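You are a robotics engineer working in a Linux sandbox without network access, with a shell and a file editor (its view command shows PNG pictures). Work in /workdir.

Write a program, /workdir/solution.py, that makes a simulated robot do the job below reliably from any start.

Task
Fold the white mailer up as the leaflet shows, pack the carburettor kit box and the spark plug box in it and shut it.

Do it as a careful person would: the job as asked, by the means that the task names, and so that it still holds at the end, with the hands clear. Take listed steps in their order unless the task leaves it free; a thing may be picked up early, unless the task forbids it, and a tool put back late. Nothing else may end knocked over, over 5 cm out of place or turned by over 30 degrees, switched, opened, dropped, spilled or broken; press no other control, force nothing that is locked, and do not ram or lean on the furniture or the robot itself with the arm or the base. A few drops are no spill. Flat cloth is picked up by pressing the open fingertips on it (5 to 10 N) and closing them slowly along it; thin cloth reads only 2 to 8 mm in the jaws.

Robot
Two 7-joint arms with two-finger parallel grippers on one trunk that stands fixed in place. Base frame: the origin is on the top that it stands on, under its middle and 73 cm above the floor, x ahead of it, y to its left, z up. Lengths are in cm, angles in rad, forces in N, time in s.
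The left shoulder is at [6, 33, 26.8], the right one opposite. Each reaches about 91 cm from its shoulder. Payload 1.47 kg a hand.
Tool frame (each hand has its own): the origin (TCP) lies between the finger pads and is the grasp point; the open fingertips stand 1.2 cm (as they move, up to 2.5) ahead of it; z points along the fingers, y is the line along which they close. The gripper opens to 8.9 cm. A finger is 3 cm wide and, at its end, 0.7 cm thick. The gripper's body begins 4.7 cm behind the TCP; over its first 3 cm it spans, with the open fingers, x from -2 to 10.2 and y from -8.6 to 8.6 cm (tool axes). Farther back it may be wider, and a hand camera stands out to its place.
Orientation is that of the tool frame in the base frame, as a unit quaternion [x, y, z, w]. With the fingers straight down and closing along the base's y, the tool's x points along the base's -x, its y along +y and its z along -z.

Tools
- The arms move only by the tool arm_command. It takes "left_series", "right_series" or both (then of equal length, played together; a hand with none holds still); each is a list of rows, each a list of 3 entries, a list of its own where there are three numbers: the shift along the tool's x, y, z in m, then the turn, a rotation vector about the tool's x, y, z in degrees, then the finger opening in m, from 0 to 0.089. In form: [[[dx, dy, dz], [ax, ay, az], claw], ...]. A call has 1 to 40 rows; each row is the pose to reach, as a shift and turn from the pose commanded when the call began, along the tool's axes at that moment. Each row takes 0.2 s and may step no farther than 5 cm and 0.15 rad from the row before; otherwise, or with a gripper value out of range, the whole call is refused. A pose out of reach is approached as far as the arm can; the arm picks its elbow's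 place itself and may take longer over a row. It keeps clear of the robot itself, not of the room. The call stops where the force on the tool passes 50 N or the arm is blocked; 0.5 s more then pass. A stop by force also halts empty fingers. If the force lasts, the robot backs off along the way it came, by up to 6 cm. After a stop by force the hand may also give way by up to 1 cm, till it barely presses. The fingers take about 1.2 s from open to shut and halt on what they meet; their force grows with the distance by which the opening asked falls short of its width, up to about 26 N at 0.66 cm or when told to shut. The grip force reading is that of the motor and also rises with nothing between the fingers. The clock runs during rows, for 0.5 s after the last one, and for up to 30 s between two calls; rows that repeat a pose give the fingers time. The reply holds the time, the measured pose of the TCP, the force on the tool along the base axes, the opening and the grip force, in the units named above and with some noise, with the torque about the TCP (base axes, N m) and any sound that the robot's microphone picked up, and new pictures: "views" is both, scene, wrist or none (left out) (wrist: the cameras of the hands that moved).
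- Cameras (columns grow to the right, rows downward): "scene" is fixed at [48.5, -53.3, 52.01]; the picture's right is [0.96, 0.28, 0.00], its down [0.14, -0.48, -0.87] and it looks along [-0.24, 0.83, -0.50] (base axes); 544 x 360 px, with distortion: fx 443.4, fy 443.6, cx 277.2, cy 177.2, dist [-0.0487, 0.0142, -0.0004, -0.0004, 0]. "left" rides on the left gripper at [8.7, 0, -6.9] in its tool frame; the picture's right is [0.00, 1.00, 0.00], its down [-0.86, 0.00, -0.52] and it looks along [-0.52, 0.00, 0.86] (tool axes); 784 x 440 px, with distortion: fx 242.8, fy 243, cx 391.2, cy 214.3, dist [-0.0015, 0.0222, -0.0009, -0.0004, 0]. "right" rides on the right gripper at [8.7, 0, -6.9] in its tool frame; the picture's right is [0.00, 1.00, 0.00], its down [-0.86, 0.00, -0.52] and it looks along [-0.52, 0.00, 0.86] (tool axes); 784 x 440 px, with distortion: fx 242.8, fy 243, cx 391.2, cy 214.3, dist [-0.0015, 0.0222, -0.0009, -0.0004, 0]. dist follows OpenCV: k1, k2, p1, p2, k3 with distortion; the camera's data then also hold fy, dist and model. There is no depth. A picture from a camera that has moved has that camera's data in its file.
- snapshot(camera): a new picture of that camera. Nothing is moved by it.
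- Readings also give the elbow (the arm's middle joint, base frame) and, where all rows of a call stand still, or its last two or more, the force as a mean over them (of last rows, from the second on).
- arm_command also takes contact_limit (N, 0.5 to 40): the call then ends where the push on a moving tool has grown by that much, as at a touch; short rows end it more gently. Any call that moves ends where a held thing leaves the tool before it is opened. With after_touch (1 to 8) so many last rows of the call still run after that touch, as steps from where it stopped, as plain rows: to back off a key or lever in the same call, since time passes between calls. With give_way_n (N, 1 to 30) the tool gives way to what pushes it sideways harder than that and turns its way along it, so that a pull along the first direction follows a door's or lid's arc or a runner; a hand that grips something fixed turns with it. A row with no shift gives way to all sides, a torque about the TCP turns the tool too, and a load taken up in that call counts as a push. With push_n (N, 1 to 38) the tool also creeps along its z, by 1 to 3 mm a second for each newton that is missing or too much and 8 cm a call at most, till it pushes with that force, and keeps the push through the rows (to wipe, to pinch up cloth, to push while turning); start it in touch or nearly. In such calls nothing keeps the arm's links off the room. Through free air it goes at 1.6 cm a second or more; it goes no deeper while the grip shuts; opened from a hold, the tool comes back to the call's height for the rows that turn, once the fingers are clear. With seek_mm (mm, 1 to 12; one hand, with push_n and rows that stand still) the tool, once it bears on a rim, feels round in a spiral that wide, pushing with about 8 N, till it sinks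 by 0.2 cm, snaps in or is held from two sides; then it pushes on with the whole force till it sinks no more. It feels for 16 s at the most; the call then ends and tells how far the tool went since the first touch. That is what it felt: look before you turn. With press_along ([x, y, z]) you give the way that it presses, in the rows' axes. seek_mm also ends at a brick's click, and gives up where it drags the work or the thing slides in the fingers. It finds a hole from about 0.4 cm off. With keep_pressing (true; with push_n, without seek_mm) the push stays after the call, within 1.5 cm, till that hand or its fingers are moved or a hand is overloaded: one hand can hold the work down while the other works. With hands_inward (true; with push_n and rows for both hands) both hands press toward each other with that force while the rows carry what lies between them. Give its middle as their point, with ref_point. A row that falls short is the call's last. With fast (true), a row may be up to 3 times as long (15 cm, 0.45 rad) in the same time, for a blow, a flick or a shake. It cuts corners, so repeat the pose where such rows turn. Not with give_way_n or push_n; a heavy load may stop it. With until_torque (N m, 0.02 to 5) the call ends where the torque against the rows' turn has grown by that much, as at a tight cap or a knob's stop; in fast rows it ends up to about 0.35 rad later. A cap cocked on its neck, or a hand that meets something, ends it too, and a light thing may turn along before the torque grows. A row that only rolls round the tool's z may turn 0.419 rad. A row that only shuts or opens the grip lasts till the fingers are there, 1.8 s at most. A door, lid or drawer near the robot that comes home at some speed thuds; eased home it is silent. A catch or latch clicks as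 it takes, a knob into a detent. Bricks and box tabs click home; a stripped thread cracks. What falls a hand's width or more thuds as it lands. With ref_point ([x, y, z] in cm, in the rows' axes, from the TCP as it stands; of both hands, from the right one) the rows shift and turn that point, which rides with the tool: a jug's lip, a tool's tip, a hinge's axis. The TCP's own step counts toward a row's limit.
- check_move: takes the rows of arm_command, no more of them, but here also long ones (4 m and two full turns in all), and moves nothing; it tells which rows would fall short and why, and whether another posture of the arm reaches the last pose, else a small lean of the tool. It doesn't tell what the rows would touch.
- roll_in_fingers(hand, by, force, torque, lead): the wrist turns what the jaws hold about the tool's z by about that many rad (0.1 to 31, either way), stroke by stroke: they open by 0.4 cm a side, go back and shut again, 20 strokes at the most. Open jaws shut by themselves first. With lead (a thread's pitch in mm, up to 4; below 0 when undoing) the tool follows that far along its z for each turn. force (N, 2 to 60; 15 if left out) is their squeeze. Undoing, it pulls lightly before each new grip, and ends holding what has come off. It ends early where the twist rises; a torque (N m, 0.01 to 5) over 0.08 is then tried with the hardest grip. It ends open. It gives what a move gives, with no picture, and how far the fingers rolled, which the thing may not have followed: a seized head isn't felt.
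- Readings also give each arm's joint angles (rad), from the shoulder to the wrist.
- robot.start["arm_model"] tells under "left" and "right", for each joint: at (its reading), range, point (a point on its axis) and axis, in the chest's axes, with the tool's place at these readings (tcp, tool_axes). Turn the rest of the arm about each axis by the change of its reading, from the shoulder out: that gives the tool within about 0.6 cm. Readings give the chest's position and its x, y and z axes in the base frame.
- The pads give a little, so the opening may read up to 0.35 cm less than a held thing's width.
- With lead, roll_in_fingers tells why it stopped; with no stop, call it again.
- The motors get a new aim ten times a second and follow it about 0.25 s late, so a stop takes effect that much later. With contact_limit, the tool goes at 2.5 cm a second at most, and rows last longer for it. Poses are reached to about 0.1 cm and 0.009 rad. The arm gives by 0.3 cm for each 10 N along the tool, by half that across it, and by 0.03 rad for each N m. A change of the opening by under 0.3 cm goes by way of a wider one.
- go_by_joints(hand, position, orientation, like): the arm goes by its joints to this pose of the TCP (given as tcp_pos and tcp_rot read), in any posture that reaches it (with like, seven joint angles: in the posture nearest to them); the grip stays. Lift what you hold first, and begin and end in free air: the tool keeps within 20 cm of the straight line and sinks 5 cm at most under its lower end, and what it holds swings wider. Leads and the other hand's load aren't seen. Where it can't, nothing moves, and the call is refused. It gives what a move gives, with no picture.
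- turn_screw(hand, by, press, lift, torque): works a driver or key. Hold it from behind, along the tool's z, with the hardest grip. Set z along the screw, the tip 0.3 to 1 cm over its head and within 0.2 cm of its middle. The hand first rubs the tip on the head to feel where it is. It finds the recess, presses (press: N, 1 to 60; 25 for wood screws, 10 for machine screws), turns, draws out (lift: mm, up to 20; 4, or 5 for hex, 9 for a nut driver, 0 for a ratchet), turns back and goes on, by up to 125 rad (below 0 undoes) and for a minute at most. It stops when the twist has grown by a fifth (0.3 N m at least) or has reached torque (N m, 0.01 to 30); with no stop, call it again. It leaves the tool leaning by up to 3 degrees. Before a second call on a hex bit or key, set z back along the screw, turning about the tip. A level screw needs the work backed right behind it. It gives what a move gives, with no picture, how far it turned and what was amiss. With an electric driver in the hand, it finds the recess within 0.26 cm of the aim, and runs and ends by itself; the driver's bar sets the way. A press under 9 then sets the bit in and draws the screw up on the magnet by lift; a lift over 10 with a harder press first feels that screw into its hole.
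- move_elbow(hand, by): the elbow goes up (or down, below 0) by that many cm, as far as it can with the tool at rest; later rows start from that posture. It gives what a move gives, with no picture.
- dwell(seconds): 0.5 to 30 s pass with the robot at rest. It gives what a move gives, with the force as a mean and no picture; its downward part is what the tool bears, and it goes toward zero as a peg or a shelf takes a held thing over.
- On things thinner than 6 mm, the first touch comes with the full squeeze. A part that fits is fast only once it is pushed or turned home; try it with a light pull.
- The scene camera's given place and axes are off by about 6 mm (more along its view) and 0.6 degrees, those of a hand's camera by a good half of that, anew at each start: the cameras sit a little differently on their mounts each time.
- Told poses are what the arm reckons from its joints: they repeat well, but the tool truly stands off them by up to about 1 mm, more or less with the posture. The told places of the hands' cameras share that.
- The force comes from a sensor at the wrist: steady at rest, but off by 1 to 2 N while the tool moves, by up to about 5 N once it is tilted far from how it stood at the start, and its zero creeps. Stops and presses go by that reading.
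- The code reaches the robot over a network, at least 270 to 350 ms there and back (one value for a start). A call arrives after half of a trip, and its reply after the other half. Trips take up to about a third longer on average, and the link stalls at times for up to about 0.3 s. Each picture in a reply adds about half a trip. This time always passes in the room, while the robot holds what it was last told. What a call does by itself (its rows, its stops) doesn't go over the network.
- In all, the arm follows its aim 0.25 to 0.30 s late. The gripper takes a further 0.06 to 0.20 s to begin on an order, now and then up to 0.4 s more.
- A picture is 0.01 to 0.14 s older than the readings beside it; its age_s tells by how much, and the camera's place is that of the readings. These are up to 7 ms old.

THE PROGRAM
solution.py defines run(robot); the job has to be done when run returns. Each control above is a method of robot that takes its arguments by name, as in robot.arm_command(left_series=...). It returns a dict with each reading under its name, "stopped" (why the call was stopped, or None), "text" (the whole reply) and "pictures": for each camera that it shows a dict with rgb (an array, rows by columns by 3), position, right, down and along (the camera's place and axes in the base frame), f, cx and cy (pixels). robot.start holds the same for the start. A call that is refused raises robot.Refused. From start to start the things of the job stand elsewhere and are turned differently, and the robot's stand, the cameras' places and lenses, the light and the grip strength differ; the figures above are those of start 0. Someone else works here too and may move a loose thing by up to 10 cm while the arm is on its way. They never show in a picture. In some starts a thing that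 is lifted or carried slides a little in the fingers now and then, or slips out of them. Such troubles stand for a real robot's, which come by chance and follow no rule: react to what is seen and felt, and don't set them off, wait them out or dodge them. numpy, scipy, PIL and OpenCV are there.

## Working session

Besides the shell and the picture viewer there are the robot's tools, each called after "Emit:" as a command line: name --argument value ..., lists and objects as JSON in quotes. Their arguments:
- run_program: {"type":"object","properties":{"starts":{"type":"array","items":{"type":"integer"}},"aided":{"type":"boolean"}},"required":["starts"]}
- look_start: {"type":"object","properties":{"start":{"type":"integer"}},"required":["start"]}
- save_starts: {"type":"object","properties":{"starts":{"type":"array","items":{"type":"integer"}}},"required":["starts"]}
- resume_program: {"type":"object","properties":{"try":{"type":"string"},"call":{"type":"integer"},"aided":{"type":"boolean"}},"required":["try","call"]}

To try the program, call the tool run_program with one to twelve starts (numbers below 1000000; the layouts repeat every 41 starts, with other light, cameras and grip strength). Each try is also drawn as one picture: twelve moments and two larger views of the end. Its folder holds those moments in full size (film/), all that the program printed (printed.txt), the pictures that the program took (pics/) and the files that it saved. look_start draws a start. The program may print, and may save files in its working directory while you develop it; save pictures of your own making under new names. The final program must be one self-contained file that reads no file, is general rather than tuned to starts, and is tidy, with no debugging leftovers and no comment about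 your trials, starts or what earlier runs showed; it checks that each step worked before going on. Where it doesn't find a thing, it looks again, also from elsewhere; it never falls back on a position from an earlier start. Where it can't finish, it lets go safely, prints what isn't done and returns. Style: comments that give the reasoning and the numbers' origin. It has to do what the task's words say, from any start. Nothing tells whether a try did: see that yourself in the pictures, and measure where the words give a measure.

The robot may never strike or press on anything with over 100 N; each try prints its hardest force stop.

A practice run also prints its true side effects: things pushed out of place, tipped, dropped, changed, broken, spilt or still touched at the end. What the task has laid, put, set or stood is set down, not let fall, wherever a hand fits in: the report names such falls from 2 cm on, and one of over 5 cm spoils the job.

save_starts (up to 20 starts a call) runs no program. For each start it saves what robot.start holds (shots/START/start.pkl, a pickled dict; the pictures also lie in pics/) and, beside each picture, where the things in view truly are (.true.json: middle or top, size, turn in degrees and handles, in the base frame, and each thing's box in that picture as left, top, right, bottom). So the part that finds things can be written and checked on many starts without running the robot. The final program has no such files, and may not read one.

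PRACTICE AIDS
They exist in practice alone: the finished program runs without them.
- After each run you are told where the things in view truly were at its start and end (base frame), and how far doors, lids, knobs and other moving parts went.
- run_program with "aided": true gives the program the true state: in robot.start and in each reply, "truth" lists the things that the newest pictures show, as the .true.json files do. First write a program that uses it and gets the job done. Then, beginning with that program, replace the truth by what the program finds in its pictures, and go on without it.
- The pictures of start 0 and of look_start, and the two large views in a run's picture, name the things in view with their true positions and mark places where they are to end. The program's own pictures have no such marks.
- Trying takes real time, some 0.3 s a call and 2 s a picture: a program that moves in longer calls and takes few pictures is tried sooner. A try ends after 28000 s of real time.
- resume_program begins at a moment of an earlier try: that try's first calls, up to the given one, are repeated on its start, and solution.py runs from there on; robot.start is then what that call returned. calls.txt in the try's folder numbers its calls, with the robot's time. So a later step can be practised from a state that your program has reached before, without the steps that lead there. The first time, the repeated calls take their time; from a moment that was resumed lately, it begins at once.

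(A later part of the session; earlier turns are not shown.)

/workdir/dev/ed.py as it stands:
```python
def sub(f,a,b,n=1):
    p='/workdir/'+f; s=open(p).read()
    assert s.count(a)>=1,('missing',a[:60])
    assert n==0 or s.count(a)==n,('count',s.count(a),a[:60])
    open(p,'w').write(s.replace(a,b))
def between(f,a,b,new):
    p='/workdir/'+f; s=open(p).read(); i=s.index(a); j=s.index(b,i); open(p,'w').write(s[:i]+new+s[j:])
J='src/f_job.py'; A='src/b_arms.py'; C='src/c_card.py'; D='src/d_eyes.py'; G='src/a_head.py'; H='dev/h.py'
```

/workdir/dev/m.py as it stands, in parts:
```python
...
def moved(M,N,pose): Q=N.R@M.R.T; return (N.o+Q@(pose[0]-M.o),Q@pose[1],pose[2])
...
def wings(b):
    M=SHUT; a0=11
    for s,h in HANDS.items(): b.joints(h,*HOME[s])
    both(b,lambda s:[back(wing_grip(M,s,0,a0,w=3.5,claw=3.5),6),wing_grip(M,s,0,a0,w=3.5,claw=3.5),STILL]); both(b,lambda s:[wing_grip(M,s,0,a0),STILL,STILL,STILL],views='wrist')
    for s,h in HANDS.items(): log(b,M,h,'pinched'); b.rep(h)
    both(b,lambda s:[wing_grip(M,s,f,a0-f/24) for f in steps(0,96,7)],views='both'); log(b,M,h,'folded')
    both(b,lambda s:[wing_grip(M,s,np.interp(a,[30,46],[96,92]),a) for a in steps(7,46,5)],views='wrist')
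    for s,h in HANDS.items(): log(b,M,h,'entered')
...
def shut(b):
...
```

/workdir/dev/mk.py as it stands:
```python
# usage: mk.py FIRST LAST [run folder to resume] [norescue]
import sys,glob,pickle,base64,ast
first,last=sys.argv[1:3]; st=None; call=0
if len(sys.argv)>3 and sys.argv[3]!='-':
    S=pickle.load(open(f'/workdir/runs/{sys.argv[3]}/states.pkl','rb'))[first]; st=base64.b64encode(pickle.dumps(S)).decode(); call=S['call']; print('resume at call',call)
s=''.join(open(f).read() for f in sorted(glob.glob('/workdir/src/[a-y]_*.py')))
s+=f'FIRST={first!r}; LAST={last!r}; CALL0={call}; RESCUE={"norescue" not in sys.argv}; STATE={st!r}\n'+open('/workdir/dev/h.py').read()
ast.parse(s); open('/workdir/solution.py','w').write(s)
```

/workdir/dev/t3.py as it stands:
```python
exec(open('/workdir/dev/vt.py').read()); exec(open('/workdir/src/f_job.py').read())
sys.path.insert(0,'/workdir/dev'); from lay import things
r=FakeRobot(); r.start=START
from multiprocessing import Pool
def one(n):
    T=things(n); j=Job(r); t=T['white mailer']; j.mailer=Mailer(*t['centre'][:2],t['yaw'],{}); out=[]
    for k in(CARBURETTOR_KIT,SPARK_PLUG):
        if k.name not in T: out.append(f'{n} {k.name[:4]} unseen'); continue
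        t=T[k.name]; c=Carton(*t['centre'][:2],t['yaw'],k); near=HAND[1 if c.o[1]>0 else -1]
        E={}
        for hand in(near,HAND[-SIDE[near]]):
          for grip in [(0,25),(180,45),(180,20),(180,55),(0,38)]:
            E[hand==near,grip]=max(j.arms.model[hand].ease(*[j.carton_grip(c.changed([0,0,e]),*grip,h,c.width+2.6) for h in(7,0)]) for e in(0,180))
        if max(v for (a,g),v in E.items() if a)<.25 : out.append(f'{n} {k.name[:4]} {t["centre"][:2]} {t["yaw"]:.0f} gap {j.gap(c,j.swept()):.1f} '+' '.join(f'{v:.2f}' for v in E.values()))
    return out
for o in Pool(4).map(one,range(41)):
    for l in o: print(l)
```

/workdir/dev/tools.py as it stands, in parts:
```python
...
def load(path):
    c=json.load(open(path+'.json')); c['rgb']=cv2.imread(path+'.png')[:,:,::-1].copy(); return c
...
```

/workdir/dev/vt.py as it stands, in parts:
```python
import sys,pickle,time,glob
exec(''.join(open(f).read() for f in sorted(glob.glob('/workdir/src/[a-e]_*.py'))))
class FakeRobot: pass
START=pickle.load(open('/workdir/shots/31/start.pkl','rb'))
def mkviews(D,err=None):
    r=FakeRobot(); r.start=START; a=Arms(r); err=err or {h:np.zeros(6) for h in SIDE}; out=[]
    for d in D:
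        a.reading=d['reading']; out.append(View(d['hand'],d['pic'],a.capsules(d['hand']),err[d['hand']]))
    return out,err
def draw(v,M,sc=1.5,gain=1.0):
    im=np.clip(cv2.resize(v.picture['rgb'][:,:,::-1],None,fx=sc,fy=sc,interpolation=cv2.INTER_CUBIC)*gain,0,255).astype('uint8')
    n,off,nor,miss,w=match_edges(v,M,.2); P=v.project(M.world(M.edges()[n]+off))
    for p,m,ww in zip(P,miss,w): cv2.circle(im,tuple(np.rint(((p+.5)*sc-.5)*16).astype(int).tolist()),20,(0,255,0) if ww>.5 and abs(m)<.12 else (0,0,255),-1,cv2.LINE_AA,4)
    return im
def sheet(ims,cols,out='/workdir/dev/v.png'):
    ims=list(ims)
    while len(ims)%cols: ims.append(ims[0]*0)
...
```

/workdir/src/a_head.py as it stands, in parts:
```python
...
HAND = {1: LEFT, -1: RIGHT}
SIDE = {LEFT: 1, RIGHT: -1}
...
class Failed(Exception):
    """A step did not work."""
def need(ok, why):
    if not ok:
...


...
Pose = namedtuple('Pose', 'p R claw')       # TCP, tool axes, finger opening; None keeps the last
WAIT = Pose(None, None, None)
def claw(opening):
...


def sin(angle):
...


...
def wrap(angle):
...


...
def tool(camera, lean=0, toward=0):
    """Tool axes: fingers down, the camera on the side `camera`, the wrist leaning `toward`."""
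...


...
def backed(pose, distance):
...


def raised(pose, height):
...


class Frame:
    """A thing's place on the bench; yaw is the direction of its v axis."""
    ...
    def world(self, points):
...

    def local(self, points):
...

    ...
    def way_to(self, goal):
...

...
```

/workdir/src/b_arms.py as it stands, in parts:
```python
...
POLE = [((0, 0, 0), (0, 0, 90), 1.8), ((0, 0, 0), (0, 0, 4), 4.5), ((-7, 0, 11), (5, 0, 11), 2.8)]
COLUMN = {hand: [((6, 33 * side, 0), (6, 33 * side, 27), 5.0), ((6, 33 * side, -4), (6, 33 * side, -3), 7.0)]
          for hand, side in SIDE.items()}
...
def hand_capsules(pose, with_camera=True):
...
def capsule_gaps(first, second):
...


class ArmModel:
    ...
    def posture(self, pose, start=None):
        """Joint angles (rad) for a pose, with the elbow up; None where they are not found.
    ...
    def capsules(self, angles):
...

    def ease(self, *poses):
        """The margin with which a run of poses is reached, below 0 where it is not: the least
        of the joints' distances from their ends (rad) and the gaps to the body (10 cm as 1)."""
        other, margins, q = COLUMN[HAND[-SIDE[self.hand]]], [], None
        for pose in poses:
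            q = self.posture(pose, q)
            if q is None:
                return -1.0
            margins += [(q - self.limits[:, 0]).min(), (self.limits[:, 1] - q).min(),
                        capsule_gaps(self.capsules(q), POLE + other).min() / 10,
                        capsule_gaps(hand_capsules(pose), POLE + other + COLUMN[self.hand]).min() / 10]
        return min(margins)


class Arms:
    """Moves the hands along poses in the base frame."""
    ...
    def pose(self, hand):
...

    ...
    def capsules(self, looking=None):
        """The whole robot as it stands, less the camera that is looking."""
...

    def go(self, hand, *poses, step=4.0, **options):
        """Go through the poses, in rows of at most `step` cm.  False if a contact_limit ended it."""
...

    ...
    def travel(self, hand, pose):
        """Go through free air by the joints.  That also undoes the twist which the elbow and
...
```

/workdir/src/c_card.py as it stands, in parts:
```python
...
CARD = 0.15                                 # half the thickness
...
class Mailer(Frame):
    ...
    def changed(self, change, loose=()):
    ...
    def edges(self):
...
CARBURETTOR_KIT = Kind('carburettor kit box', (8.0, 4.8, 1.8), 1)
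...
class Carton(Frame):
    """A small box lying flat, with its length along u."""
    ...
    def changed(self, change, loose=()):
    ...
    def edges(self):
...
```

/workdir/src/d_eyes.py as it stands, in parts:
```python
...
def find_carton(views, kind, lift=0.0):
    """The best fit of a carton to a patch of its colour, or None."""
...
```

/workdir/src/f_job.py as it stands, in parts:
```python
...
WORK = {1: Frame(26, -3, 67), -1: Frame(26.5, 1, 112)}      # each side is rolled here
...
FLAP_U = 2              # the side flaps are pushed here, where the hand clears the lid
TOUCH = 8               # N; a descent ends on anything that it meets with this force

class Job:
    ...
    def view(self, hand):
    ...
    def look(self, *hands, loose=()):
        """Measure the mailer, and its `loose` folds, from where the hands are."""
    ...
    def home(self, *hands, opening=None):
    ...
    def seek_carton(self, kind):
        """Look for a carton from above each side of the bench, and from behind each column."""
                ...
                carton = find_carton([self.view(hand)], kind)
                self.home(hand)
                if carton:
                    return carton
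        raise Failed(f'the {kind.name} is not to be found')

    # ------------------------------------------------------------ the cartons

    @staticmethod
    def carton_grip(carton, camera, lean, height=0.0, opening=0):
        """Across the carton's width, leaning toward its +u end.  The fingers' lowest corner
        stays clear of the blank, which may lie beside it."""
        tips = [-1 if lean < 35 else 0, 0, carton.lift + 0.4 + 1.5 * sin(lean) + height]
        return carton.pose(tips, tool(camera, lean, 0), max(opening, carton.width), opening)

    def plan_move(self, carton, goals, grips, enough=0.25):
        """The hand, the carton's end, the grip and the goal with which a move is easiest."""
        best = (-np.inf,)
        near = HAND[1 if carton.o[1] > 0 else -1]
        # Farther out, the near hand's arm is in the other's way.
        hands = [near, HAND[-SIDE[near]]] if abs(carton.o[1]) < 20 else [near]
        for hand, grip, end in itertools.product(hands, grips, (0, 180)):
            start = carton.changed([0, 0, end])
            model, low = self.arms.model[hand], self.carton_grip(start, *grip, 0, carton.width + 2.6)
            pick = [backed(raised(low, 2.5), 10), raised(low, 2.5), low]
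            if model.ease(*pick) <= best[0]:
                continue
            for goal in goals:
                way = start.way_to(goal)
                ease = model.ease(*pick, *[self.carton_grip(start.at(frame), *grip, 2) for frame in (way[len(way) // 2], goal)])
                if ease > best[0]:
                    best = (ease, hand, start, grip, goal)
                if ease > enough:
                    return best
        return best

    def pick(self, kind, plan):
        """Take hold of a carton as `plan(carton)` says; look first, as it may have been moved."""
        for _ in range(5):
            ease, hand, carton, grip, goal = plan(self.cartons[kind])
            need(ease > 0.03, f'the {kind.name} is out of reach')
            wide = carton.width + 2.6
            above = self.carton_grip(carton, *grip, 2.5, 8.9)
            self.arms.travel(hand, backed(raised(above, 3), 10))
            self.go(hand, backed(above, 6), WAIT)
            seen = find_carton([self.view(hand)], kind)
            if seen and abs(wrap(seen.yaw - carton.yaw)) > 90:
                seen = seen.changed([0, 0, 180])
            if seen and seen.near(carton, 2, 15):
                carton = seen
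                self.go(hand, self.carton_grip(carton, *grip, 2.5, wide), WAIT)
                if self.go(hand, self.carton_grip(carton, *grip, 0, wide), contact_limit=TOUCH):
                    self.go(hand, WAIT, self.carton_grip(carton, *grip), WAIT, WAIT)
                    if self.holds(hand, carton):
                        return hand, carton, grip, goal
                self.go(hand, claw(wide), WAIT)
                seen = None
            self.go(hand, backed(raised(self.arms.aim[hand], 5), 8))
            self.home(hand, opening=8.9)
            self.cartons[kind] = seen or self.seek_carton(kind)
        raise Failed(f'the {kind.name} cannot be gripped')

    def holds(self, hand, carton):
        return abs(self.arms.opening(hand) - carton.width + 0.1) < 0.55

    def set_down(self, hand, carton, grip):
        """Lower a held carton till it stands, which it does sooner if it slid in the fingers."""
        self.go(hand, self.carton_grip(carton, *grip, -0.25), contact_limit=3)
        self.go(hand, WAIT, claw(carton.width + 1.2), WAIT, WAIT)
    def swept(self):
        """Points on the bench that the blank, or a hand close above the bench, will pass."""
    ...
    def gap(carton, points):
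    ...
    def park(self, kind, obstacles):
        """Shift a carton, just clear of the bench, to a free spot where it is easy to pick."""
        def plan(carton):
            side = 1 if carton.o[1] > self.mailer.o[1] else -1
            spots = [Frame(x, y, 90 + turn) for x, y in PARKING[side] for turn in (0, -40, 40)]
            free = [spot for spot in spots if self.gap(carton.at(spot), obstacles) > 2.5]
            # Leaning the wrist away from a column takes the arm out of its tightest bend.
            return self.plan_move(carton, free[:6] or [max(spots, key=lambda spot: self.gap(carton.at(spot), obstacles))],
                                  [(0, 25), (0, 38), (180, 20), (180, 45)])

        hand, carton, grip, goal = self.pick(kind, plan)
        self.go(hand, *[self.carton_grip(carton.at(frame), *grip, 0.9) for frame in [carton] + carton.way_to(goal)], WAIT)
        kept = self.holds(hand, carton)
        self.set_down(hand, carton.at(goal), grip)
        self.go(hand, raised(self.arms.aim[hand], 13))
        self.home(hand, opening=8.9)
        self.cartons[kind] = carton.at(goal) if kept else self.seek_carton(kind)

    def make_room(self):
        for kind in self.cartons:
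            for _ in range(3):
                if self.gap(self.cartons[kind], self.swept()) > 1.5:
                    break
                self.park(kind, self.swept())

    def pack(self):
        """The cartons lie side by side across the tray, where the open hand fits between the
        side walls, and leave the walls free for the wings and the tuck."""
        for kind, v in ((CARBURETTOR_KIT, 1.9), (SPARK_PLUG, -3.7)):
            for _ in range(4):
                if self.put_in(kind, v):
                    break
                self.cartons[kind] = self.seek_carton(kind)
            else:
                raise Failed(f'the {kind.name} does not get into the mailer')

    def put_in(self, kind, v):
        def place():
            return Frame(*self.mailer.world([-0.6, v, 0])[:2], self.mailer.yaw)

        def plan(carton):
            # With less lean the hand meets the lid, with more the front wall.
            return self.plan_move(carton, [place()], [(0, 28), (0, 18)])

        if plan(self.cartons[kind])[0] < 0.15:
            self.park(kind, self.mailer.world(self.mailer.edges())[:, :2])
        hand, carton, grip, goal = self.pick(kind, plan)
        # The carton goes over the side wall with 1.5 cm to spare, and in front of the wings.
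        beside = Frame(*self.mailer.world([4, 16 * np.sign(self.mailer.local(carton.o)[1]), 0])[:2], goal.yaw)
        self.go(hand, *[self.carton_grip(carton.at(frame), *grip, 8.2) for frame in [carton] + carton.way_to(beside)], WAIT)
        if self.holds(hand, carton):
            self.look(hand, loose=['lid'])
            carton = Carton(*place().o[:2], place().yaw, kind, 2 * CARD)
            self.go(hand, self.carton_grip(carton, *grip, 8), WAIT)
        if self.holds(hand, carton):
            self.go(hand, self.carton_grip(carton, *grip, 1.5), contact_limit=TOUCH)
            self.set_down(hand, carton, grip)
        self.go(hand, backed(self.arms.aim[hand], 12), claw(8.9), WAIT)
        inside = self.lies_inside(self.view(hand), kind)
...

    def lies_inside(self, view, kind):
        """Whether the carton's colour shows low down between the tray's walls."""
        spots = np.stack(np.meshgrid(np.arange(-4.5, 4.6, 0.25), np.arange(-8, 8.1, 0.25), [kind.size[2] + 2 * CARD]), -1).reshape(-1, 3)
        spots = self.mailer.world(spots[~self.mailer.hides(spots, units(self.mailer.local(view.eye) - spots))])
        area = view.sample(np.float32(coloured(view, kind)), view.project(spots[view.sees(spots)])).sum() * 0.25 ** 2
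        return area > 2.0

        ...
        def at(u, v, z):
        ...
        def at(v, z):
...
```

```bash
cd /workdir && cat > dev/t4.py <<'E'
exec(open('/workdir/dev/vt.py').read())
r=FakeRobot(); r.start=START; a=Arms(r)
rows=[]
for d in pickle.load(open('/workdir/runs/060_start31/cm.pkl','rb')):
    m=re.search(r'\(row (\d+): ([^;]*); short by ([\d.]+)',d['text'])
    if not m: rows.append((d['par'][0],'ok')); continue
    k=int(m.group(1))
    if k==1: continue
    h=d['h']; p=Pose(*d['P'][k-1]); M=a.model[h]; q=M.posture(p)
    if q is None: continue
    body=POLE if d['par'][0] else COLUMN[h]
    g=capsule_gaps(hand_capsules(p),body); i,j=np.unravel_index(g.argmin(),g.shape)
    rows.append((int(d['par'][0]),m.group(2)[-12:],round(g.min(),1),int(i),int(j),'arm %.1f'%capsule_gaps(M.capsules(q),POLE).min(),'q4 %.2f'%q[3],'r',27-.5*(k-1),'to %.0f lean %.0f cam %.0f w %.0f z %d'%(d['par'][2]-d['par'][1],d['par'][3],d['par'][4]-d['par'][2],d['par'][5],d['par'][6])))
for x in sorted([r for r in rows if len(r)>2]): print(*x)
print(sum(len(r)==2 for r in rows))
E
python dev/t4.py | cut -c1-100
```

```text
0 he shoulder) 7.8 2 0 arm 20.9 q4 2.94 r 17.0 to -54 lean 31 cam -90 w 7 z 3
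0 robot's body 0.4 2 0 arm 5.7 q4 3.09 r 11.5 to -20 lean 26 cam 180 w 7 z 3
0 robot's body 0.4 7 1 arm 18.6 q4 3.20 r 8.5 to 3 lean 25 cam 0 w 0 z 3
0 robot's body 0.4 7 1 arm 24.8 q4 2.99 r 8.5 to 2 lean 40 cam 0 w 0 z 3
0 robot's body 0.5 3 1 arm 6.3 q4 3.08 r 9.5 to -32 lean 33 cam 0 w 5 z 3
0 robot's body 0.8 2 0 arm 14.4 q4 3.04 r 11.0 to 22 lean 31 cam 180 w 0 z 3
0 robot's body 0.9 7 1 arm 23.9 q4 3.21 r 9.5 to 22 lean 23 cam 0 w 5 z 3
0 robot's body 1.0 2 0 arm 25.6 q4 3.02 r 12.0 to -0 lean 29 cam 180 w 7 z 3
0 robot's body 1.2 3 0 arm 21.2 q4 3.26 r 10.0 to 48 lean 22 cam -90 w 7 z 3
0 robot's body 1.2 8 1 arm 24.0 q4 2.92 r 9.5 to -8 lean 43 cam 180 w 0 z 3
0 robot's body 1.3 2 0 arm 22.4 q4 3.16 r 13.0 to -33 lean 16 cam 180 w 7 z 8
0 robot's body 1.3 3 0 arm 4.1 q4 2.92 r 10.5 to -39 lean 42 cam 0 w 7 z 8
0 robot's body 1.3 7 1 arm 19.0 q4 3.05 r 9.5 to 27 lean 34 cam 0 w 0 z 3
0 robot's body 1.5 2 0 arm 25.1 q4 3.21 r 15.5 to -78 lean 20 cam -90 w 0 z 3
0 robot's body 1.5 7 0 arm 10.3 q4 3.10 r 8.0 to 7 lean 30 cam 0 w 7 z 8
0 robot's body 1.5 7 1 arm 25.7 q4 3.01 r 10.5 to 27 lean 35 cam 0 w 5 z 3
0 robot's body 1.6 2 0 arm 24.6 q4 3.20 r 16.5 to 83 lean 20 cam 90 w 0 z 3
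0 robot's body 1.7 2 0 arm 25.0 q4 3.06 r 14.0 to -10 lean 22 cam 180 w 7 z 3
0 robot's body 1.7 9 0 arm 8.2 q4 3.17 r 12.5 to -6 lean 18 cam 90 w 5 z 3
0 robot's body 1.8 7 1 arm 25.0 q4 3.07 r 11.0 to 30 lean 30 cam 0 w 5 z 3
0 robot's body 1.8 7 1 arm 25.7 q4 3.26 r 9.5 to 13 lean 19 cam 0 w 7 z 3
0 robot's body 1.8 8 0 arm 23.0 q4 3.03 r 9.0 to 70 lean 45 cam 90 w 5 z 8
0 robot's body 1.9 2 0 arm 13.7 q4 3.17 r 13.0 to -69 lean 27 cam -90 w 0 z 3
0 robot's body 1.9 2 0 arm 21.0 q4 3.15 r 13.5 to -71 lean 28 cam -90 w 5 z 3
0 robot's body 1.9 2 0 arm 25.0 q4 3.03 r 11.5 to 35 lean 32 cam 180 w 0 z 3
0 robot's body 1.9 2 0 arm 25.5 q4 3.00 r 11.5 to -35 lean 32 cam 180 w 0 z 8
0 robot's body 1.9 4 1 arm 25.4 q4 2.98 r 10.0 to 59 lean 44 cam 90 w 0 z 3
0 robot's body 1.9 7 0 arm 24.6 q4 3.09 r 9.0 to -68 lean 39 cam 90 w 0 z 8
0 robot's body 1.9 7 0 arm 6.9 q4 3.11 r 12.0 to 61 lean 28 cam 0 w 7 z 8
0 robot's body 1.9 9 0 arm 17.5 q4 3.15 r 12.5 to -8 lean 19 cam 90 w 5 z 3
0 robot's body 2.0 3 1 arm 16.6 q4 3.09 r 12.5 to -62 lean 32 cam 0 w 7 z 3
0 robot's body 2.2 3 0 arm 25.7 q4 3.19 r 9.5 to -13 lean 19 cam 0 w 0 z 8
0 robot's body 2.2 3 1 arm 16.2 q4 3.13 r 10.5 to 40 lean 28 cam -90 w 0 z 3
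0 robot's body 2.2 3 1 arm 6.2 q4 2.99 r 13.0 to 75 lean 43 cam 180 w 7 z 3
0 robot's body 2.2 7 1 arm 1.2 q4 2.90 r 12.0 to -61 lean 47 cam 180 w 5 z 3
0 robot's body 2.2 9 0 arm 19.1 q4 3.24 r 14.0 to 75 lean 20 cam 0 w 7 z 3
0 robot's body 2.3 2 0 arm 22.1 q4 3.16 r 11.0 to -61 lean 30 cam -90 w 0 z 3
0 robot's body 2.3 3 0 arm 25.7 q4 3.14 r 11.0 to 51 lean 25 cam -90 w 7 z 8
0 robot's body 2.3 3 0 arm 3.1 q4 2.88 r 10.0 to 39 lean 47 cam -90 w 0 z 8
0 robot's body 2.3 3 1 arm 2.7 q4 2.98 r 10.5 to -43 lean 40 cam 0 w 0 z 3
0 robot's body 2.3 3 1 arm 24.3 q4 3.24 r 12.0 to -45 lean 18 cam 0 w 5 z 3
0 robot's body 2.4 3 1 arm 18.5 q4 3.13 r 13.0 to -60 lean 27 cam 0 w 7 z 3
0 robot's body 2.4 3 1 arm 25.7 q4 3.17 r 13.0 to -62 lean 24 cam 0 w 7 z 3
0 robot's body 2.4 4 1 arm 15.3 q4 3.06 r 10.5 to 65 lean 39 cam 90 w 0 z 3
0 robot's body 2.4 5 0 arm 25.7 q4 3.27 r 12.0 to -41 lean 15 cam -90 w 7 z 3
0 robot's body 2.4 7 1 arm 22.5 q4 3.13 r 13.0 to 60 lean 27 cam 0 w 7 z 3
0 robot's body 2.5 3 0 arm 20.2 q4 2.85 r 12.5 to -54 lean 48 cam 0 w 7 z 8
0 robot's body 2.5 3 1 arm 18.6 q4 3.03 r 12.5 to -59 lean 35 cam 0 w 5 z 3
0 robot's body 2.5 7 1 arm 12.4 q4 3.12 r 12.5 to 59 lean 29 cam 0 w 5 z 3
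0 robot's body 2.6 3 0 arm 15.1 q4 3.01 r 12.5 to -53 lean 34 cam 0 w 7 z 8
0 robot's body 2.6 7 1 arm 24.8 q4 3.19 r 12.0 to 33 lean 20 cam 0 w 5 z 3
0 robot's body 2.6 7 1 arm 25.7 q4 2.84 r 11.0 to 26 lean 46 cam 0 w 0 z 3
0 robot's body 2.7 7 0 arm 22.2 q4 2.98 r 12.5 to 50 lean 35 cam 0 w 7 z 8
0 robot's body 2.7 7 0 arm 22.7 q4 3.06 r 11.0 to 25 lean 28 cam 0 w 5 z 8
0 robot's body 2.7 8 1 arm 25.4 q4 2.92 r 13.0 to -52 lean 41 cam 180 w 7 z 3
0 robot's body 2.8 3 0 arm 25.7 q4 2.79 r 12.5 to 17 lean 45 cam -90 w 7 z 3
0 robot's body 2.8 3 1 arm 25.7 q4 3.05 r 13.5 to -71 lean 36 cam 0 w 7 z 3
0 robot's body 2.8 5 0 arm 24.8 q4 3.01 r 14.0 to -81 lean 42 cam 0 w 7 z 3
0 robot's body 2.8 9 0 arm 24.1 q4 3.18 r 15.0 to -86 lean 25 cam 180 w 5 z 8
0 robot's body 3.0 8 0 arm 19.6 q4 3.02 r 11.5 to 53 lean 37 cam 90 w 7 z 3
0 robot's body 3.1 3 0 arm 23.7 q4 3.01 r 13.0 to 28 lean 29 cam -90 w 7 z 3
0 robot's body 3.1 9 0 arm 22.8 q4 3.03 r 13.0 to 17 lean 24 cam 90 w 5 z 8
0 robot's body 3.2 3 0 arm 17.4 q4 3.05 r 12.0 to 49 lean 32 cam -90 w 7 z 3
0 robot's body 3.2 3 0 arm 24.7 q4 3.17 r 11.5 to 52 lean 21 cam -90 w 5 z 8
0 robot's body 3.2 3 1 arm 25.7 q4 3.23 r 11.5 to -40 lean 19 cam 0 w 0 z 3
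0 robot's body 3.2 7 0 arm 22.7 q4 2.96 r 13.0 to -28 lean 33 cam 90 w 7 z 3
0 robot's body 3.2 7 1 arm 25.5 q4 3.22 r 11.5 to 36 lean 19 cam 0 w 0 z 3
0 robot's body 3.4 4 1 arm 23.9 q4 3.00 r 13.0 to -24 lean 30 cam -90 w 5 z 3
0 robot's body 3.4 9 0 arm 10.1 q4 3.23 r 14.0 to 90 lean 24 cam 0 w 0 z 8
0 robot's body 3.5 9 0 arm 13.3 q4 3.06 r 13.5 to 85 lean 41 cam 0 w 0 z 8
0 robot's body 3.6 7 1 arm 24.6 q4 2.90 r 12.0 to 40 lean 42 cam 0 w 0 z 3
0 robot's body 3.8 4 0 arm 24.1 q4 2.98 r 13.0 to 55 lean 36 cam 180 w 5 z 8
0 robot's body 3.8 5 0 arm 6.4 q4 3.09 r 13.5 to -79 lean 36 cam 0 w 0 z 3
0 robot's body 3.8 7 0 arm 25.7 q4 2.97 r 13.0 to 54 lean 36 cam 0 w 5 z 8
0 robot's body 4.1 7 1 arm 23.3 q4 3.14 r 12.5 to -43 lean 24 cam 90 w 0 z 3
0 robot's body 4.2 5 0 arm 19.4 q4 3.05 r 12.5 to 26 lean 24 cam -90 w 0 z 8
0 robot's body 4.3 2 0 arm 24.5 q4 3.11 r 13.0 to -58 lean 28 cam 180 w 0 z 3
0 robot's body 4.3 9 0 arm 25.3 q4 3.21 r 13.0 to 60 lean 21 cam 0 w 0 z 3
0 robot's body 4.4 4 1 arm 23.7 q4 2.92 r 13.0 to -14 lean 34 cam -90 w 0 z 3
0 robot's body 4.4 4 1 arm 25.5 q4 2.89 r 13.0 to -21 lean 37 cam -90 w 0 z 3
0 robot's body 4.6 4 1 arm 23.1 q4 2.90 r 12.5 to -65 lean 47 cam 0 w 0 z 3
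0 robot's body 4.6 5 0 arm 24.2 q4 3.05 r 14.5 to 83 lean 39 cam 180 w 0 z 3
0 robot's body 4.6 8 1 arm 24.8 q4 3.15 r 13.0 to 35 lean 20 cam 90 w 0 z 3
0 robot's body 4.9 5 0 arm 21.1 q4 3.11 r 13.5 to 60 lean 24 cam 180 w 0 z 8
0 robot's body 4.9 9 0 arm 23.3 q4 3.05 r 13.5 to -6 lean 24 cam 90 w 0 z 3
0 robot's body 5.1 5 0 arm 19.9 q4 3.10 r 12.5 to -46 lean 23 cam 0 w 0 z 8
0 robot's body 5.2 1 0 arm 25.7 q4 3.28 r 14.0 to 81 lean 20 cam -90 w 7 z 3
0 robot's body 6.4 2 0 arm 21.2 q4 3.02 r 16.0 to 51 lean 23 cam 180 w 0 z 8
0 robot's body 12.0 3 1 arm 0.0 q4 2.72 r 22.5 to -46 lean 31 cam 0 w 5 z 3
0 robot's body 15.6 3 0 arm -2.9 q4 2.60 r 24.0 to -22 lean 30 cam 0 w 7 z 8
1 robot's body -3.4 0 2 arm 2.5 q4 2.83 r 8.5 to -51 lean 3 cam 90 w 0 z 3
1 robot's body -3.0 5 2 arm 7.4 q4 2.60 r 8.5 to 65 lean 28 cam 180 w 5 z 8
1 robot's body -2.5 0 2 arm 2.9 q4 2.67 r 9.5 to -52 lean 6 cam 180 w 5 z 3
1 robot's body -2.5 0 2 arm 3.0 q4 2.67 r 10.0 to -60 lean 3 cam 180 w 7 z 3
1 robot's body -2.5 0 2 arm 3.7 q4 2.76 r 10.5 to 71 lean 0 cam 0 w 0 z 3
1 robot's body -2.4 9 2 arm 1.8 q4 2.59 r 9.0 to 85 lean 6 cam 0 w 0 z 8
1 robot's body -2.2 3 2 arm -0.2 q4 2.43 r 8.5 to -84 lean 13 cam 0 w 7 z 8
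1 robot's body -2.2 6 2 arm 4.1 q4 2.97 r 10.5 to -70 lean 2 cam 0 w 7 z 3
1 robot's body -1.9 2 2 arm 6.3 q4 2.81 r 10.0 to 14 lean 9 cam 180 w 5 z 3
1 robot's body -1.8 0 2 arm 5.3 q4 2.79 r 9.5 to -37 lean 14 cam 90 w 5 z 3
1 robot's body -1.8 9 2 arm 4.2 q4 2.90 r 9.0 to 82 lean 13 cam 0 w 7 z 8
1 robot's body -1.7 1 2 arm 4.3 q4 2.80 r 8.5 to 52 lean 9 cam 90 w 7 z 3
1 robot's body -1.6 2 2 arm 3.7 q4 2.55 r 8.5 to -27 lean 15 cam 180 w 5 z 3
1 robot's body -1.4 0 2 arm 5.6 q4 2.70 r 9.5 to -39 lean 14 cam 90 w 7 z 3
1 robot's body -1.4 9 2 arm 8.5 q4 2.87 r 10.0 to 34 lean 29 cam 90 w 5 z 3
1 robot's body -1.3 0 2 arm 2.3 q4 2.55 r 10.0 to -65 lean 7 cam 180 w 7 z 3
1 robot's body -0.5 0 2 arm 6.4 q4 2.35 r 11.0 to -83 lean 34 cam 180 w 5 z 3
1 robot's body -0.2 9 2 arm 10.0 q4 2.70 r 10.0 to 1 lean 29 cam 90 w 0 z 3
1 robot's body 0.7 0 2 arm 11.2 q4 3.05 r 11.0 to -84 lean 38 cam 0 w 7 z 3
1 robot's body 0.8 0 2 arm 4.9 q4 2.14 r 11.0 to 80 lean 40 cam 0 w 7 z 3
1 robot's body 0.9 4 1 arm 3.5 q4 1.99 r 10.5 to 61 lean 39 cam 180 w 7 z 3
1 robot's body 1.2 0 2 arm 8.5 q4 3.00 r 10.0 to -29 lean 14 cam -90 w 0 z 3
1 robot's body 1.3 7 1 arm 11.3 q4 2.85 r 10.0 to 52 lean 34 cam 0 w 5 z 3
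1 robot's body 1.6 0 2 arm 11.3 q4 2.73 r 10.5 to 65 lean 37 cam 180 w 0 z 3
1 robot's body 5.3 3 1 arm 14.2 q4 3.23 r 13.0 to -32 lean 22 cam 0 w 7 z 8
1 robot's body 13.2 9 2 arm 21.0 q4 3.27 r 22.0 to 54 lean 37 cam 0 w 5 z 3
1 robot's body 15.4 9 2 arm 23.1 q4 3.26 r 25.0 to 58 lean 33 cam 0 w 0 z 8
18
```

```bash
cd /workdir/dev && python - <<'E'
from ed import *
sub(A,'''        of the joints' distances from their ends (rad) and the gaps to the body (10 cm as 1)."""
''','''        of the joints' distances from their ends (rad) and the gaps to the body (10 cm as 1).
        The robot keeps its hands some 3 cm off the columns."""
''')
sub(A,"""                        capsule_gaps(hand_capsules(pose), POLE + other + COLUMN[self.hand]).min() / 10]""",
"""                        capsule_gaps(hand_capsules(pose), POLE).min() / 10,
                        (capsule_gaps(hand_capsules(pose), other + COLUMN[self.hand]).min() - 3) / 10]""")
between(J,"    def carton_grip(","    def plan_move(",'''    def carton_grip(carton, camera, lean, u, height=0.0, opening=0):
        """Across the carton's width at u, leaning toward its +u end.  The fingers' lowest
        corner stays clear of the blank, which may lie beside it."""
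        tips = [u, 0, carton.lift + 0.4 + 1.5 * sin(lean) + height]
        return carton.pose(tips, tool(camera, lean, 0), max(opening, carton.width), opening)

''')
sub(J,"[(0, 25), (0, 38), (180, 20), (180, 45)]","[(0, 25, 0), (0, 38, 2.5), (0, 25, 3), (180, 20, 0), (180, 45, 2.5)]")
sub(J,"[(0, 28), (0, 18)]","[(0, 28, -1), (0, 18, -1)]")
sub('dev/t3.py',"[(0,25),(180,45),(180,20),(180,55),(0,38)]","[(0,25,0),(0,38,2.5),(0,25,3),(180,20,0),(180,45,2.5)]")
sub('dev/t3.py',"<.25","<.2")
sub('dev/t3.py',"for h in(7,0)","for h in(2.5,0)")
E
python t3.py
```

```text
18 spar unseen
20 spar [6.4, -18.6] -138 gap 3.1 0.13 0.09 0.19 0.05 0.01 -0.28 -0.43 -0.37 -0.27 -0.48
22 spar unseen
24 spar [9.5, -20.4] -119 gap 0.0 -0.05 0.14 0.05 -0.10 0.09 -0.30 -0.18 -0.23 -0.25 -0.15
27 carb [19.9, 34.6] -5 gap 4.2 -0.05 0.11 0.05 -0.09 0.09 -0.29 -0.15 -0.20 -0.29 -0.11
36 carb [13.6, 23.1] 115 gap 0.0 -0.16 -0.01 -0.01 -0.20 0.00 -0.16 -0.01 -0.01 -0.20 0.00
37 spar [12.2, -19.3] 24 gap 0.0 0.13 -0.19 0.06 0.06 -0.32 0.18 -0.19 0.06 0.21 -0.32
38 carb [12.8, -7.5] 166 gap 0.0 -0.10 -0.11 -0.18 -0.08 -0.08 0.15 -0.11 -0.07 0.17 -0.04
```

```bash
cd /workdir/dev && python - <<'E'
from ed import *
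between(J,"    def plan_move(","    def holds(",'''    @staticmethod
    def carton_way(carton, goal):
        """Straight out from beside the columns first."""
        out = Frame(max(carton.o[0], 24), carton.o[1], carton.yaw)
        return [carton.at(frame) for frame in [carton] + carton.way_to(out) + out.way_to(goal)]

    def plan_move(self, carton, goals, grips, enough=0.25):
        """The hand, the carton's end, the grip and the goal with which a move is easiest."""
        best = (-np.inf,)
        near = HAND[1 if carton.o[1] > 0 else -1]
        # Farther out, the near hand's arm is in the other's way.
        hands = [near, HAND[-SIDE[near]]] if abs(carton.o[1]) < 20 else [near]
        for hand, grip, end in itertools.product(hands, grips, (0, 180)):
            start = carton.changed([0, 0, end])
            model, low = self.arms.model[hand], self.carton_grip(start, *grip, 0, carton.width + SLACK)
            pick = [backed(raised(low, 2.5), 10), raised(low, 2.5), low]
            if model.ease(*pick) <= best[0]:
                continue
            for goal in goals:
                ease = model.ease(*pick, *[self.carton_grip(place, *grip, 2) for place in self.carton_way(start, goal)[::-7][::-1]])
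                if ease > best[0]:
                    best = (ease, hand, start, grip, goal)
                if ease > enough:
                    return best
        return best

    def pick(self, kind, plan):
        """Take hold of a carton as `plan(carton)` says; look first, as it may have been moved."""
        for _ in range(5):
            ease, hand, carton, grip, goal = plan(self.cartons[kind])
            need(ease > -0.05, f'the {kind.name} is out of reach')
            wide = carton.width + SLACK
            above = self.carton_grip(carton, *grip, 2.5, wide)
            self.arms.travel(hand, backed(raised(above, 3), 10)._replace(claw=8.9))
            self.go(hand, backed(above, 7)._replace(claw=8.9), WAIT)
            seen = find_carton([self.view(hand)], kind)
            if seen and abs(wrap(seen.yaw - carton.yaw)) > 90:
                seen = seen.changed([0, 0, 180])
            if seen and seen.near(carton, 1.5, 12):
                carton = seen
                self.go(hand, claw(wide), self.carton_grip(carton, *grip, 2.5, wide), WAIT)
                if self.go(hand, self.carton_grip(carton, *grip, 0, wide), contact_limit=TOUCH):
                    self.go(hand, WAIT, self.carton_grip(carton, *grip), WAIT, WAIT)
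                    if self.holds(hand, carton):
                        return hand, carton, grip, goal
                self.go(hand, claw(wide), WAIT)
                seen = None
            self.go(hand, backed(raised(self.arms.aim[hand], 4), 8))
            self.home(hand, opening=8.9)
            self.cartons[kind] = seen or self.seek_carton(kind)
        raise Failed(f'the {kind.name} cannot be gripped')

''')
sub(J,"""        self.go(hand, *[self.carton_grip(carton.at(frame), *grip, 0.9) for frame in [carton] + carton.way_to(goal)], WAIT)""",
"""        self.go(hand, *[self.carton_grip(place, *grip, 0.9) for place in self.carton_way(carton, goal)], WAIT)""")
between(J,"    def make_room(","    def lies_inside(",'''    def make_room(self):
        for kind in self.cartons:
            for _ in range(3):
                carton = self.cartons[kind]
                if self.gap(carton, self.swept()) > 1.5 and self.packing_plan(carton, WORK[-1])[0] > 0.15:
                    break
                self.park(kind, self.swept())

    @staticmethod
    def packed(kind, tray):
        """The cartons lie side by side across the tray, where the open hand fits between the
        side walls, and leave the walls free for the wings and the tuck."""
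        return Carton(*tray.world([-0.6, 1.9 if kind == CARBURETTOR_KIT else -3.7, 0])[:2], tray.yaw, kind, 2 * CARD)

    def packing_plan(self, carton, tray):
        # With less lean the hand meets the lid, with more the front wall.
        return self.plan_move(carton, [self.packed(carton.kind, tray)], [(0, 28, -1), (0, 18, -1)])

    def pack(self):
        for kind in self.cartons:
            for _ in range(4):
                if self.put_in(kind):
                    break
                self.cartons[kind] = self.seek_carton(kind)
            else:
                raise Failed(f'the {kind.name} does not get into the mailer')

    def put_in(self, kind):
        if self.packing_plan(self.cartons[kind], self.mailer)[0] < 0.1:
            self.park(kind, self.mailer.world(self.mailer.edges())[:, :2])
        hand, carton, grip, goal = self.pick(kind, lambda carton: self.packing_plan(carton, self.mailer))
        # The carton goes over the side wall with 1.5 cm to spare, and in front of the wings.
        beside = Frame(*self.mailer.world([4, 16 * np.sign(self.mailer.local(carton.o)[1]), 0])[:2], goal.yaw)
        self.go(hand, *[self.carton_grip(place, *grip, 8.2) for place in self.carton_way(carton, beside)], WAIT)
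        if self.holds(hand, carton):
            carton = self.packed(kind, self.look(hand, loose=['lid']))
            self.go(hand, self.carton_grip(carton, *grip, 8), WAIT)
        if self.holds(hand, carton):
            self.go(hand, self.carton_grip(carton, *grip, 1.5), contact_limit=TOUCH)
            self.set_down(hand, carton, grip)
        self.go(hand, backed(self.arms.aim[hand], 12), claw(8.9), WAIT)
        inside = self.lies_inside(self.view(hand), kind)
        self.home(hand)
        return inside

''')
sub(J,"TOUCH = 8 ","SLACK = 2               # the fingers open this much wider than a carton\nTOUCH = 8 ")
E
cd ..; python dev/mk.py pack shut_lid 058_start31
```

```text
resume at call 149
```

Emit:
resume_program --try "058_start31" --call 149 --aided true

```text
start 31: the program ran to its end; ended at 558 s after 82 calls; force stops 0; side effects: none; picture: runs/061_start31/film.png
truly, at the start (base frame, cm): white mailer middle [23.3, 5.2, 0.2], turned 119.0 degrees; carburettor kit box middle [17.3, 37.9, 0.9], turned -52.0 degrees; white mailer inside top [23.0, 5.0, 0.3], turned 119.0 degrees; spark plug box middle [25.9, -34.3, 1.1], turned -84.0 degrees; white mailer left front ear middle [35.9, -0.7, 0.2], turned to -0.0 degrees (shut 90.0, open 0.0); white mailer left inner wall middle [32.8, -11.7, 0.2], turned to -0.0 degrees (shut 90.0, open 0.0); white mailer left wall top middle [31.1, -8.8, 0.2], turned to -0.0 degrees (shut 90.0, open 0.0); blue t-shirt middle [-3.3, 65.3, 4.8], its own corners (two of the hem, then the upper outer ends) [[-12.7, 64.4, 0.8], [-2.2, 67.2, 0.6], [-11.3, 52.4, 1.6], [-10.2, 71.2, 0.5]], the middle of its top edge [7.7, 62.0, 0.9], 12% lying open; white mailer left outer wall middle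 [29.4, -5.7, 0.2], turned to -0.0 degrees (shut 90.0, open 0.0); washing basket middle [-2.5, 63.0, 4.3], turned 90.0 degrees; white mailer front wall middle [30.5, 9.2, 0.2], turned to 0.0 degrees (shut 90.0, open 0.0); white mailer left back ear middle [21.7, -8.6, 0.2], turned to 0.0 degrees (shut 90.0, open 0.0); white mailer back wall middle [16.1, 1.1, 0.2], turned to -0.0 degrees (shut 90.0, open 0.0); white mailer left lid wing middle [14.1, -12.0, 0.2], turned to 0.0 degrees (shut 90.0, open 0.0); white mailer right front ear middle [24.9, 19.0, 0.2], turned to -0.0 degrees (shut 90.0, open 0.0)
truly, at the end (base frame, cm): white mailer left wall top middle [28.0, -12.8, 6.4], turned to 93.0 degrees (shut 90.0, open 0.0); white mailer left outer wall middle [28.0, -13.1, 3.3], turned to 89.6 degrees (shut 90.0, open 0.0); white mailer left front ear middle [31.2, -12.7, 3.4], turned to 89.4 degrees (shut 90.0, open 0.0); white mailer left lid wing middle [27.8, -12.0, 3.9], turned to 89.0 degrees (shut 90.0, open 0.0); white mailer left inner wall middle [28.0, -12.4, 3.4], turned to 86.4 degrees (shut 90.0, open 0.0); white mailer right wall top middle [27.6, 5.2, 6.5], turned to 90.8 degrees (shut 90.0, open 0.0); white mailer lid middle [27.7, -3.8, 6.2], turned to 91.4 degrees (shut 90.0, open 0.0); white mailer right outer wall middle [27.5, 5.6, 3.3], turned to 89.6 degrees (shut 90.0, open 0.0); white mailer right front ear middle [30.7, 5.3, 3.4], turned to 89.4 degrees (shut 90.0, open 0.0); white mailer right inner wall middle [27.6, 4.8, 3.4], turned to 88.6 degrees (shut 90.0, open 0.0); white mailer right lid wing middle [27.4, 4.4, 3.9], turned to 89.0 degrees (shut 90.0, open 0.0); white mailer tuck flap middle [32.7, -3.7, 3.2], turned to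 88.0 degrees (shut 90.0, open 0.0); white mailer front wall middle [33.2, -3.7, 3.3], turned to 84.3 degrees (shut 90.0, open 0.0); white mailer back wall middle [22.7, -3.9, 3.3], turned to 91.2 degrees (shut 90.0, open 0.0)
truly, parts that move: white mailer left front ear turns from 90 (shut) to 0 (open) degrees: -0 at the start, -0 to 89.4 on the way, 89.4 at the end; white mailer left inner wall turns from 90 (shut) to 0 (open) degrees: -0 at the start, -0 to 86.4 on the way, 86.4 at the end; white mailer left wall top turns from 90 (shut) to 0 (open) degrees: -0 at the start, -0 to 93.8 on the way, 93 at the end; white mailer left outer wall turns from 90 (shut) to 0 (open) degrees: -0 at the start, -0 to 89.6 on the way, 89.6 at the end; white mailer front wall turns from 90 (shut) to 0 (open) degrees: 0 at the start, 0 to 84.7 on the way, 84.3 at the end; white mailer left back ear turns from 90 (shut) to 0 (open) degrees: 0 at the start, 0 to 89.5 on the way, 89.5 at the end; white mailer back wall turns from 90 (shut) to 0 (open) degrees: -0 at the start, -0 to 91.2 on the way, 91.2 at the end; white mailer left lid wing turns from 90 (shut) to 0 (open) degrees: 0 at the start, 0 to 92.3 on the way, 89 at the end
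169 put_in sup 0.76 at [26.3, 1.0] 112 err u-0.20 v-0.10 y0.5 lid=-4/-0 i+=90/87 t-=90/94 i-=90/86
   RESCUED
184 put_in sup 0.74 at [26.3, 1.0] 112 err u-0.08 v0.05 y0.3 lid=-2/-0 i+=90/87 t-=90/94 i-=90/86
193 crease_tuck sup 0.79 at [26.4, 0.8] 112 err u-0.13 v-0.03 y0.6 lid=-1/-0 i+=90/87 t-=90/94 i-=90/86
198 crease_tuck sup 0.92 at [26.7, 1.0] 112 err u-0.12 v-0.13 y-0.1 lid=0/-0 tuck=0/0 t-=90/94 i-=90/86
210 enter_wings sup 0.73 at [27.2, 0.1] 90 err u0.03 v-0.11 y0.2 lid=8/8 tuck=39/39 t-=90/94 i-=90/86
! 219 ['dtogether:1445', 'shut_lid:1375'] ['stopped in row 8 (right hand): the held thing left the tool; the commanded pose is now the measured one']
229 shut_lid sup 0.86 at [27.8, -3.8] 91 err u0.01 v-0.00 y0.3 lid=92/91 i-=90/86
ALL DONE 557.4
```

View /workdir/runs/061_start31/film.png

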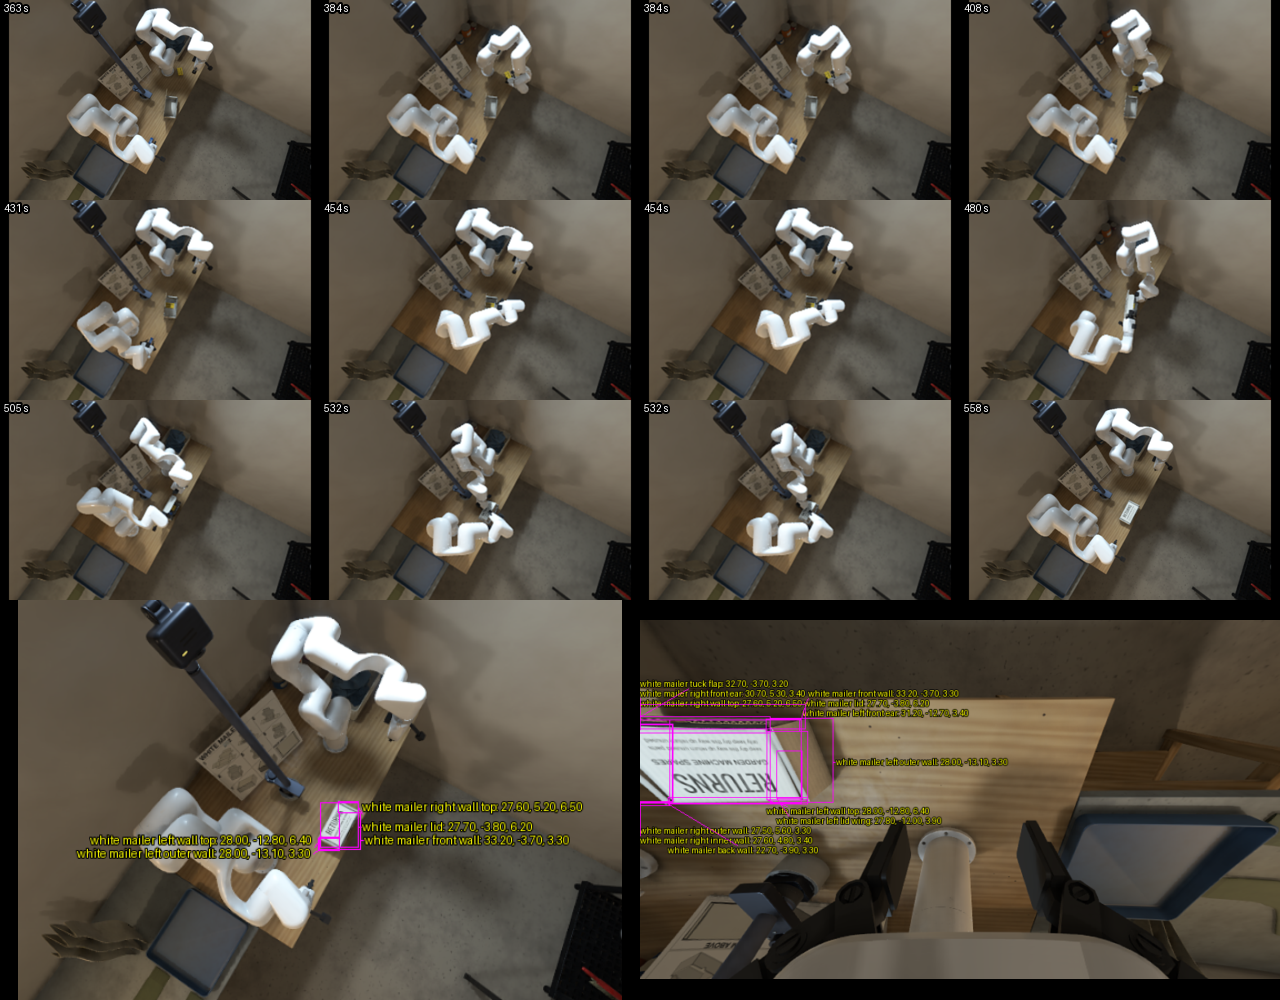

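```bash
cd /workdir && cp -r src dev/src_061 && cat > src/z_run.py <<'E'
def run(robot):
    job = Job(robot)
    stages = [('find the mailer and the two boxes', [job.survey]),
              ('raise the front and back walls', [job.make_room, job.grip_front_wall, job.raise_walls]),
              ('fold the ears and the side walls', [job.hold_front_upright, job.clasp_ears, job.first_side, job.second_side]),
              ('pack the two boxes', [job.pack]),
              ('fold the wings and the tuck and shut the lid', [job.crease_tuck, job.enter_wings, job.shut_lid])]
    for number, (_, actions) in enumerate(stages):
        try:
            for action in actions:
                action()
        except (Failed, robot.Refused) as trouble:
            print(f'Stopped: {trouble}.  Not done:', '; '.join(name for name, _ in stages[number:]))
            return
    print('The mailer is folded, packed and shut.')
E
python dev/mk.py survey shut_lid - norescue
```

```text
(no output)
```

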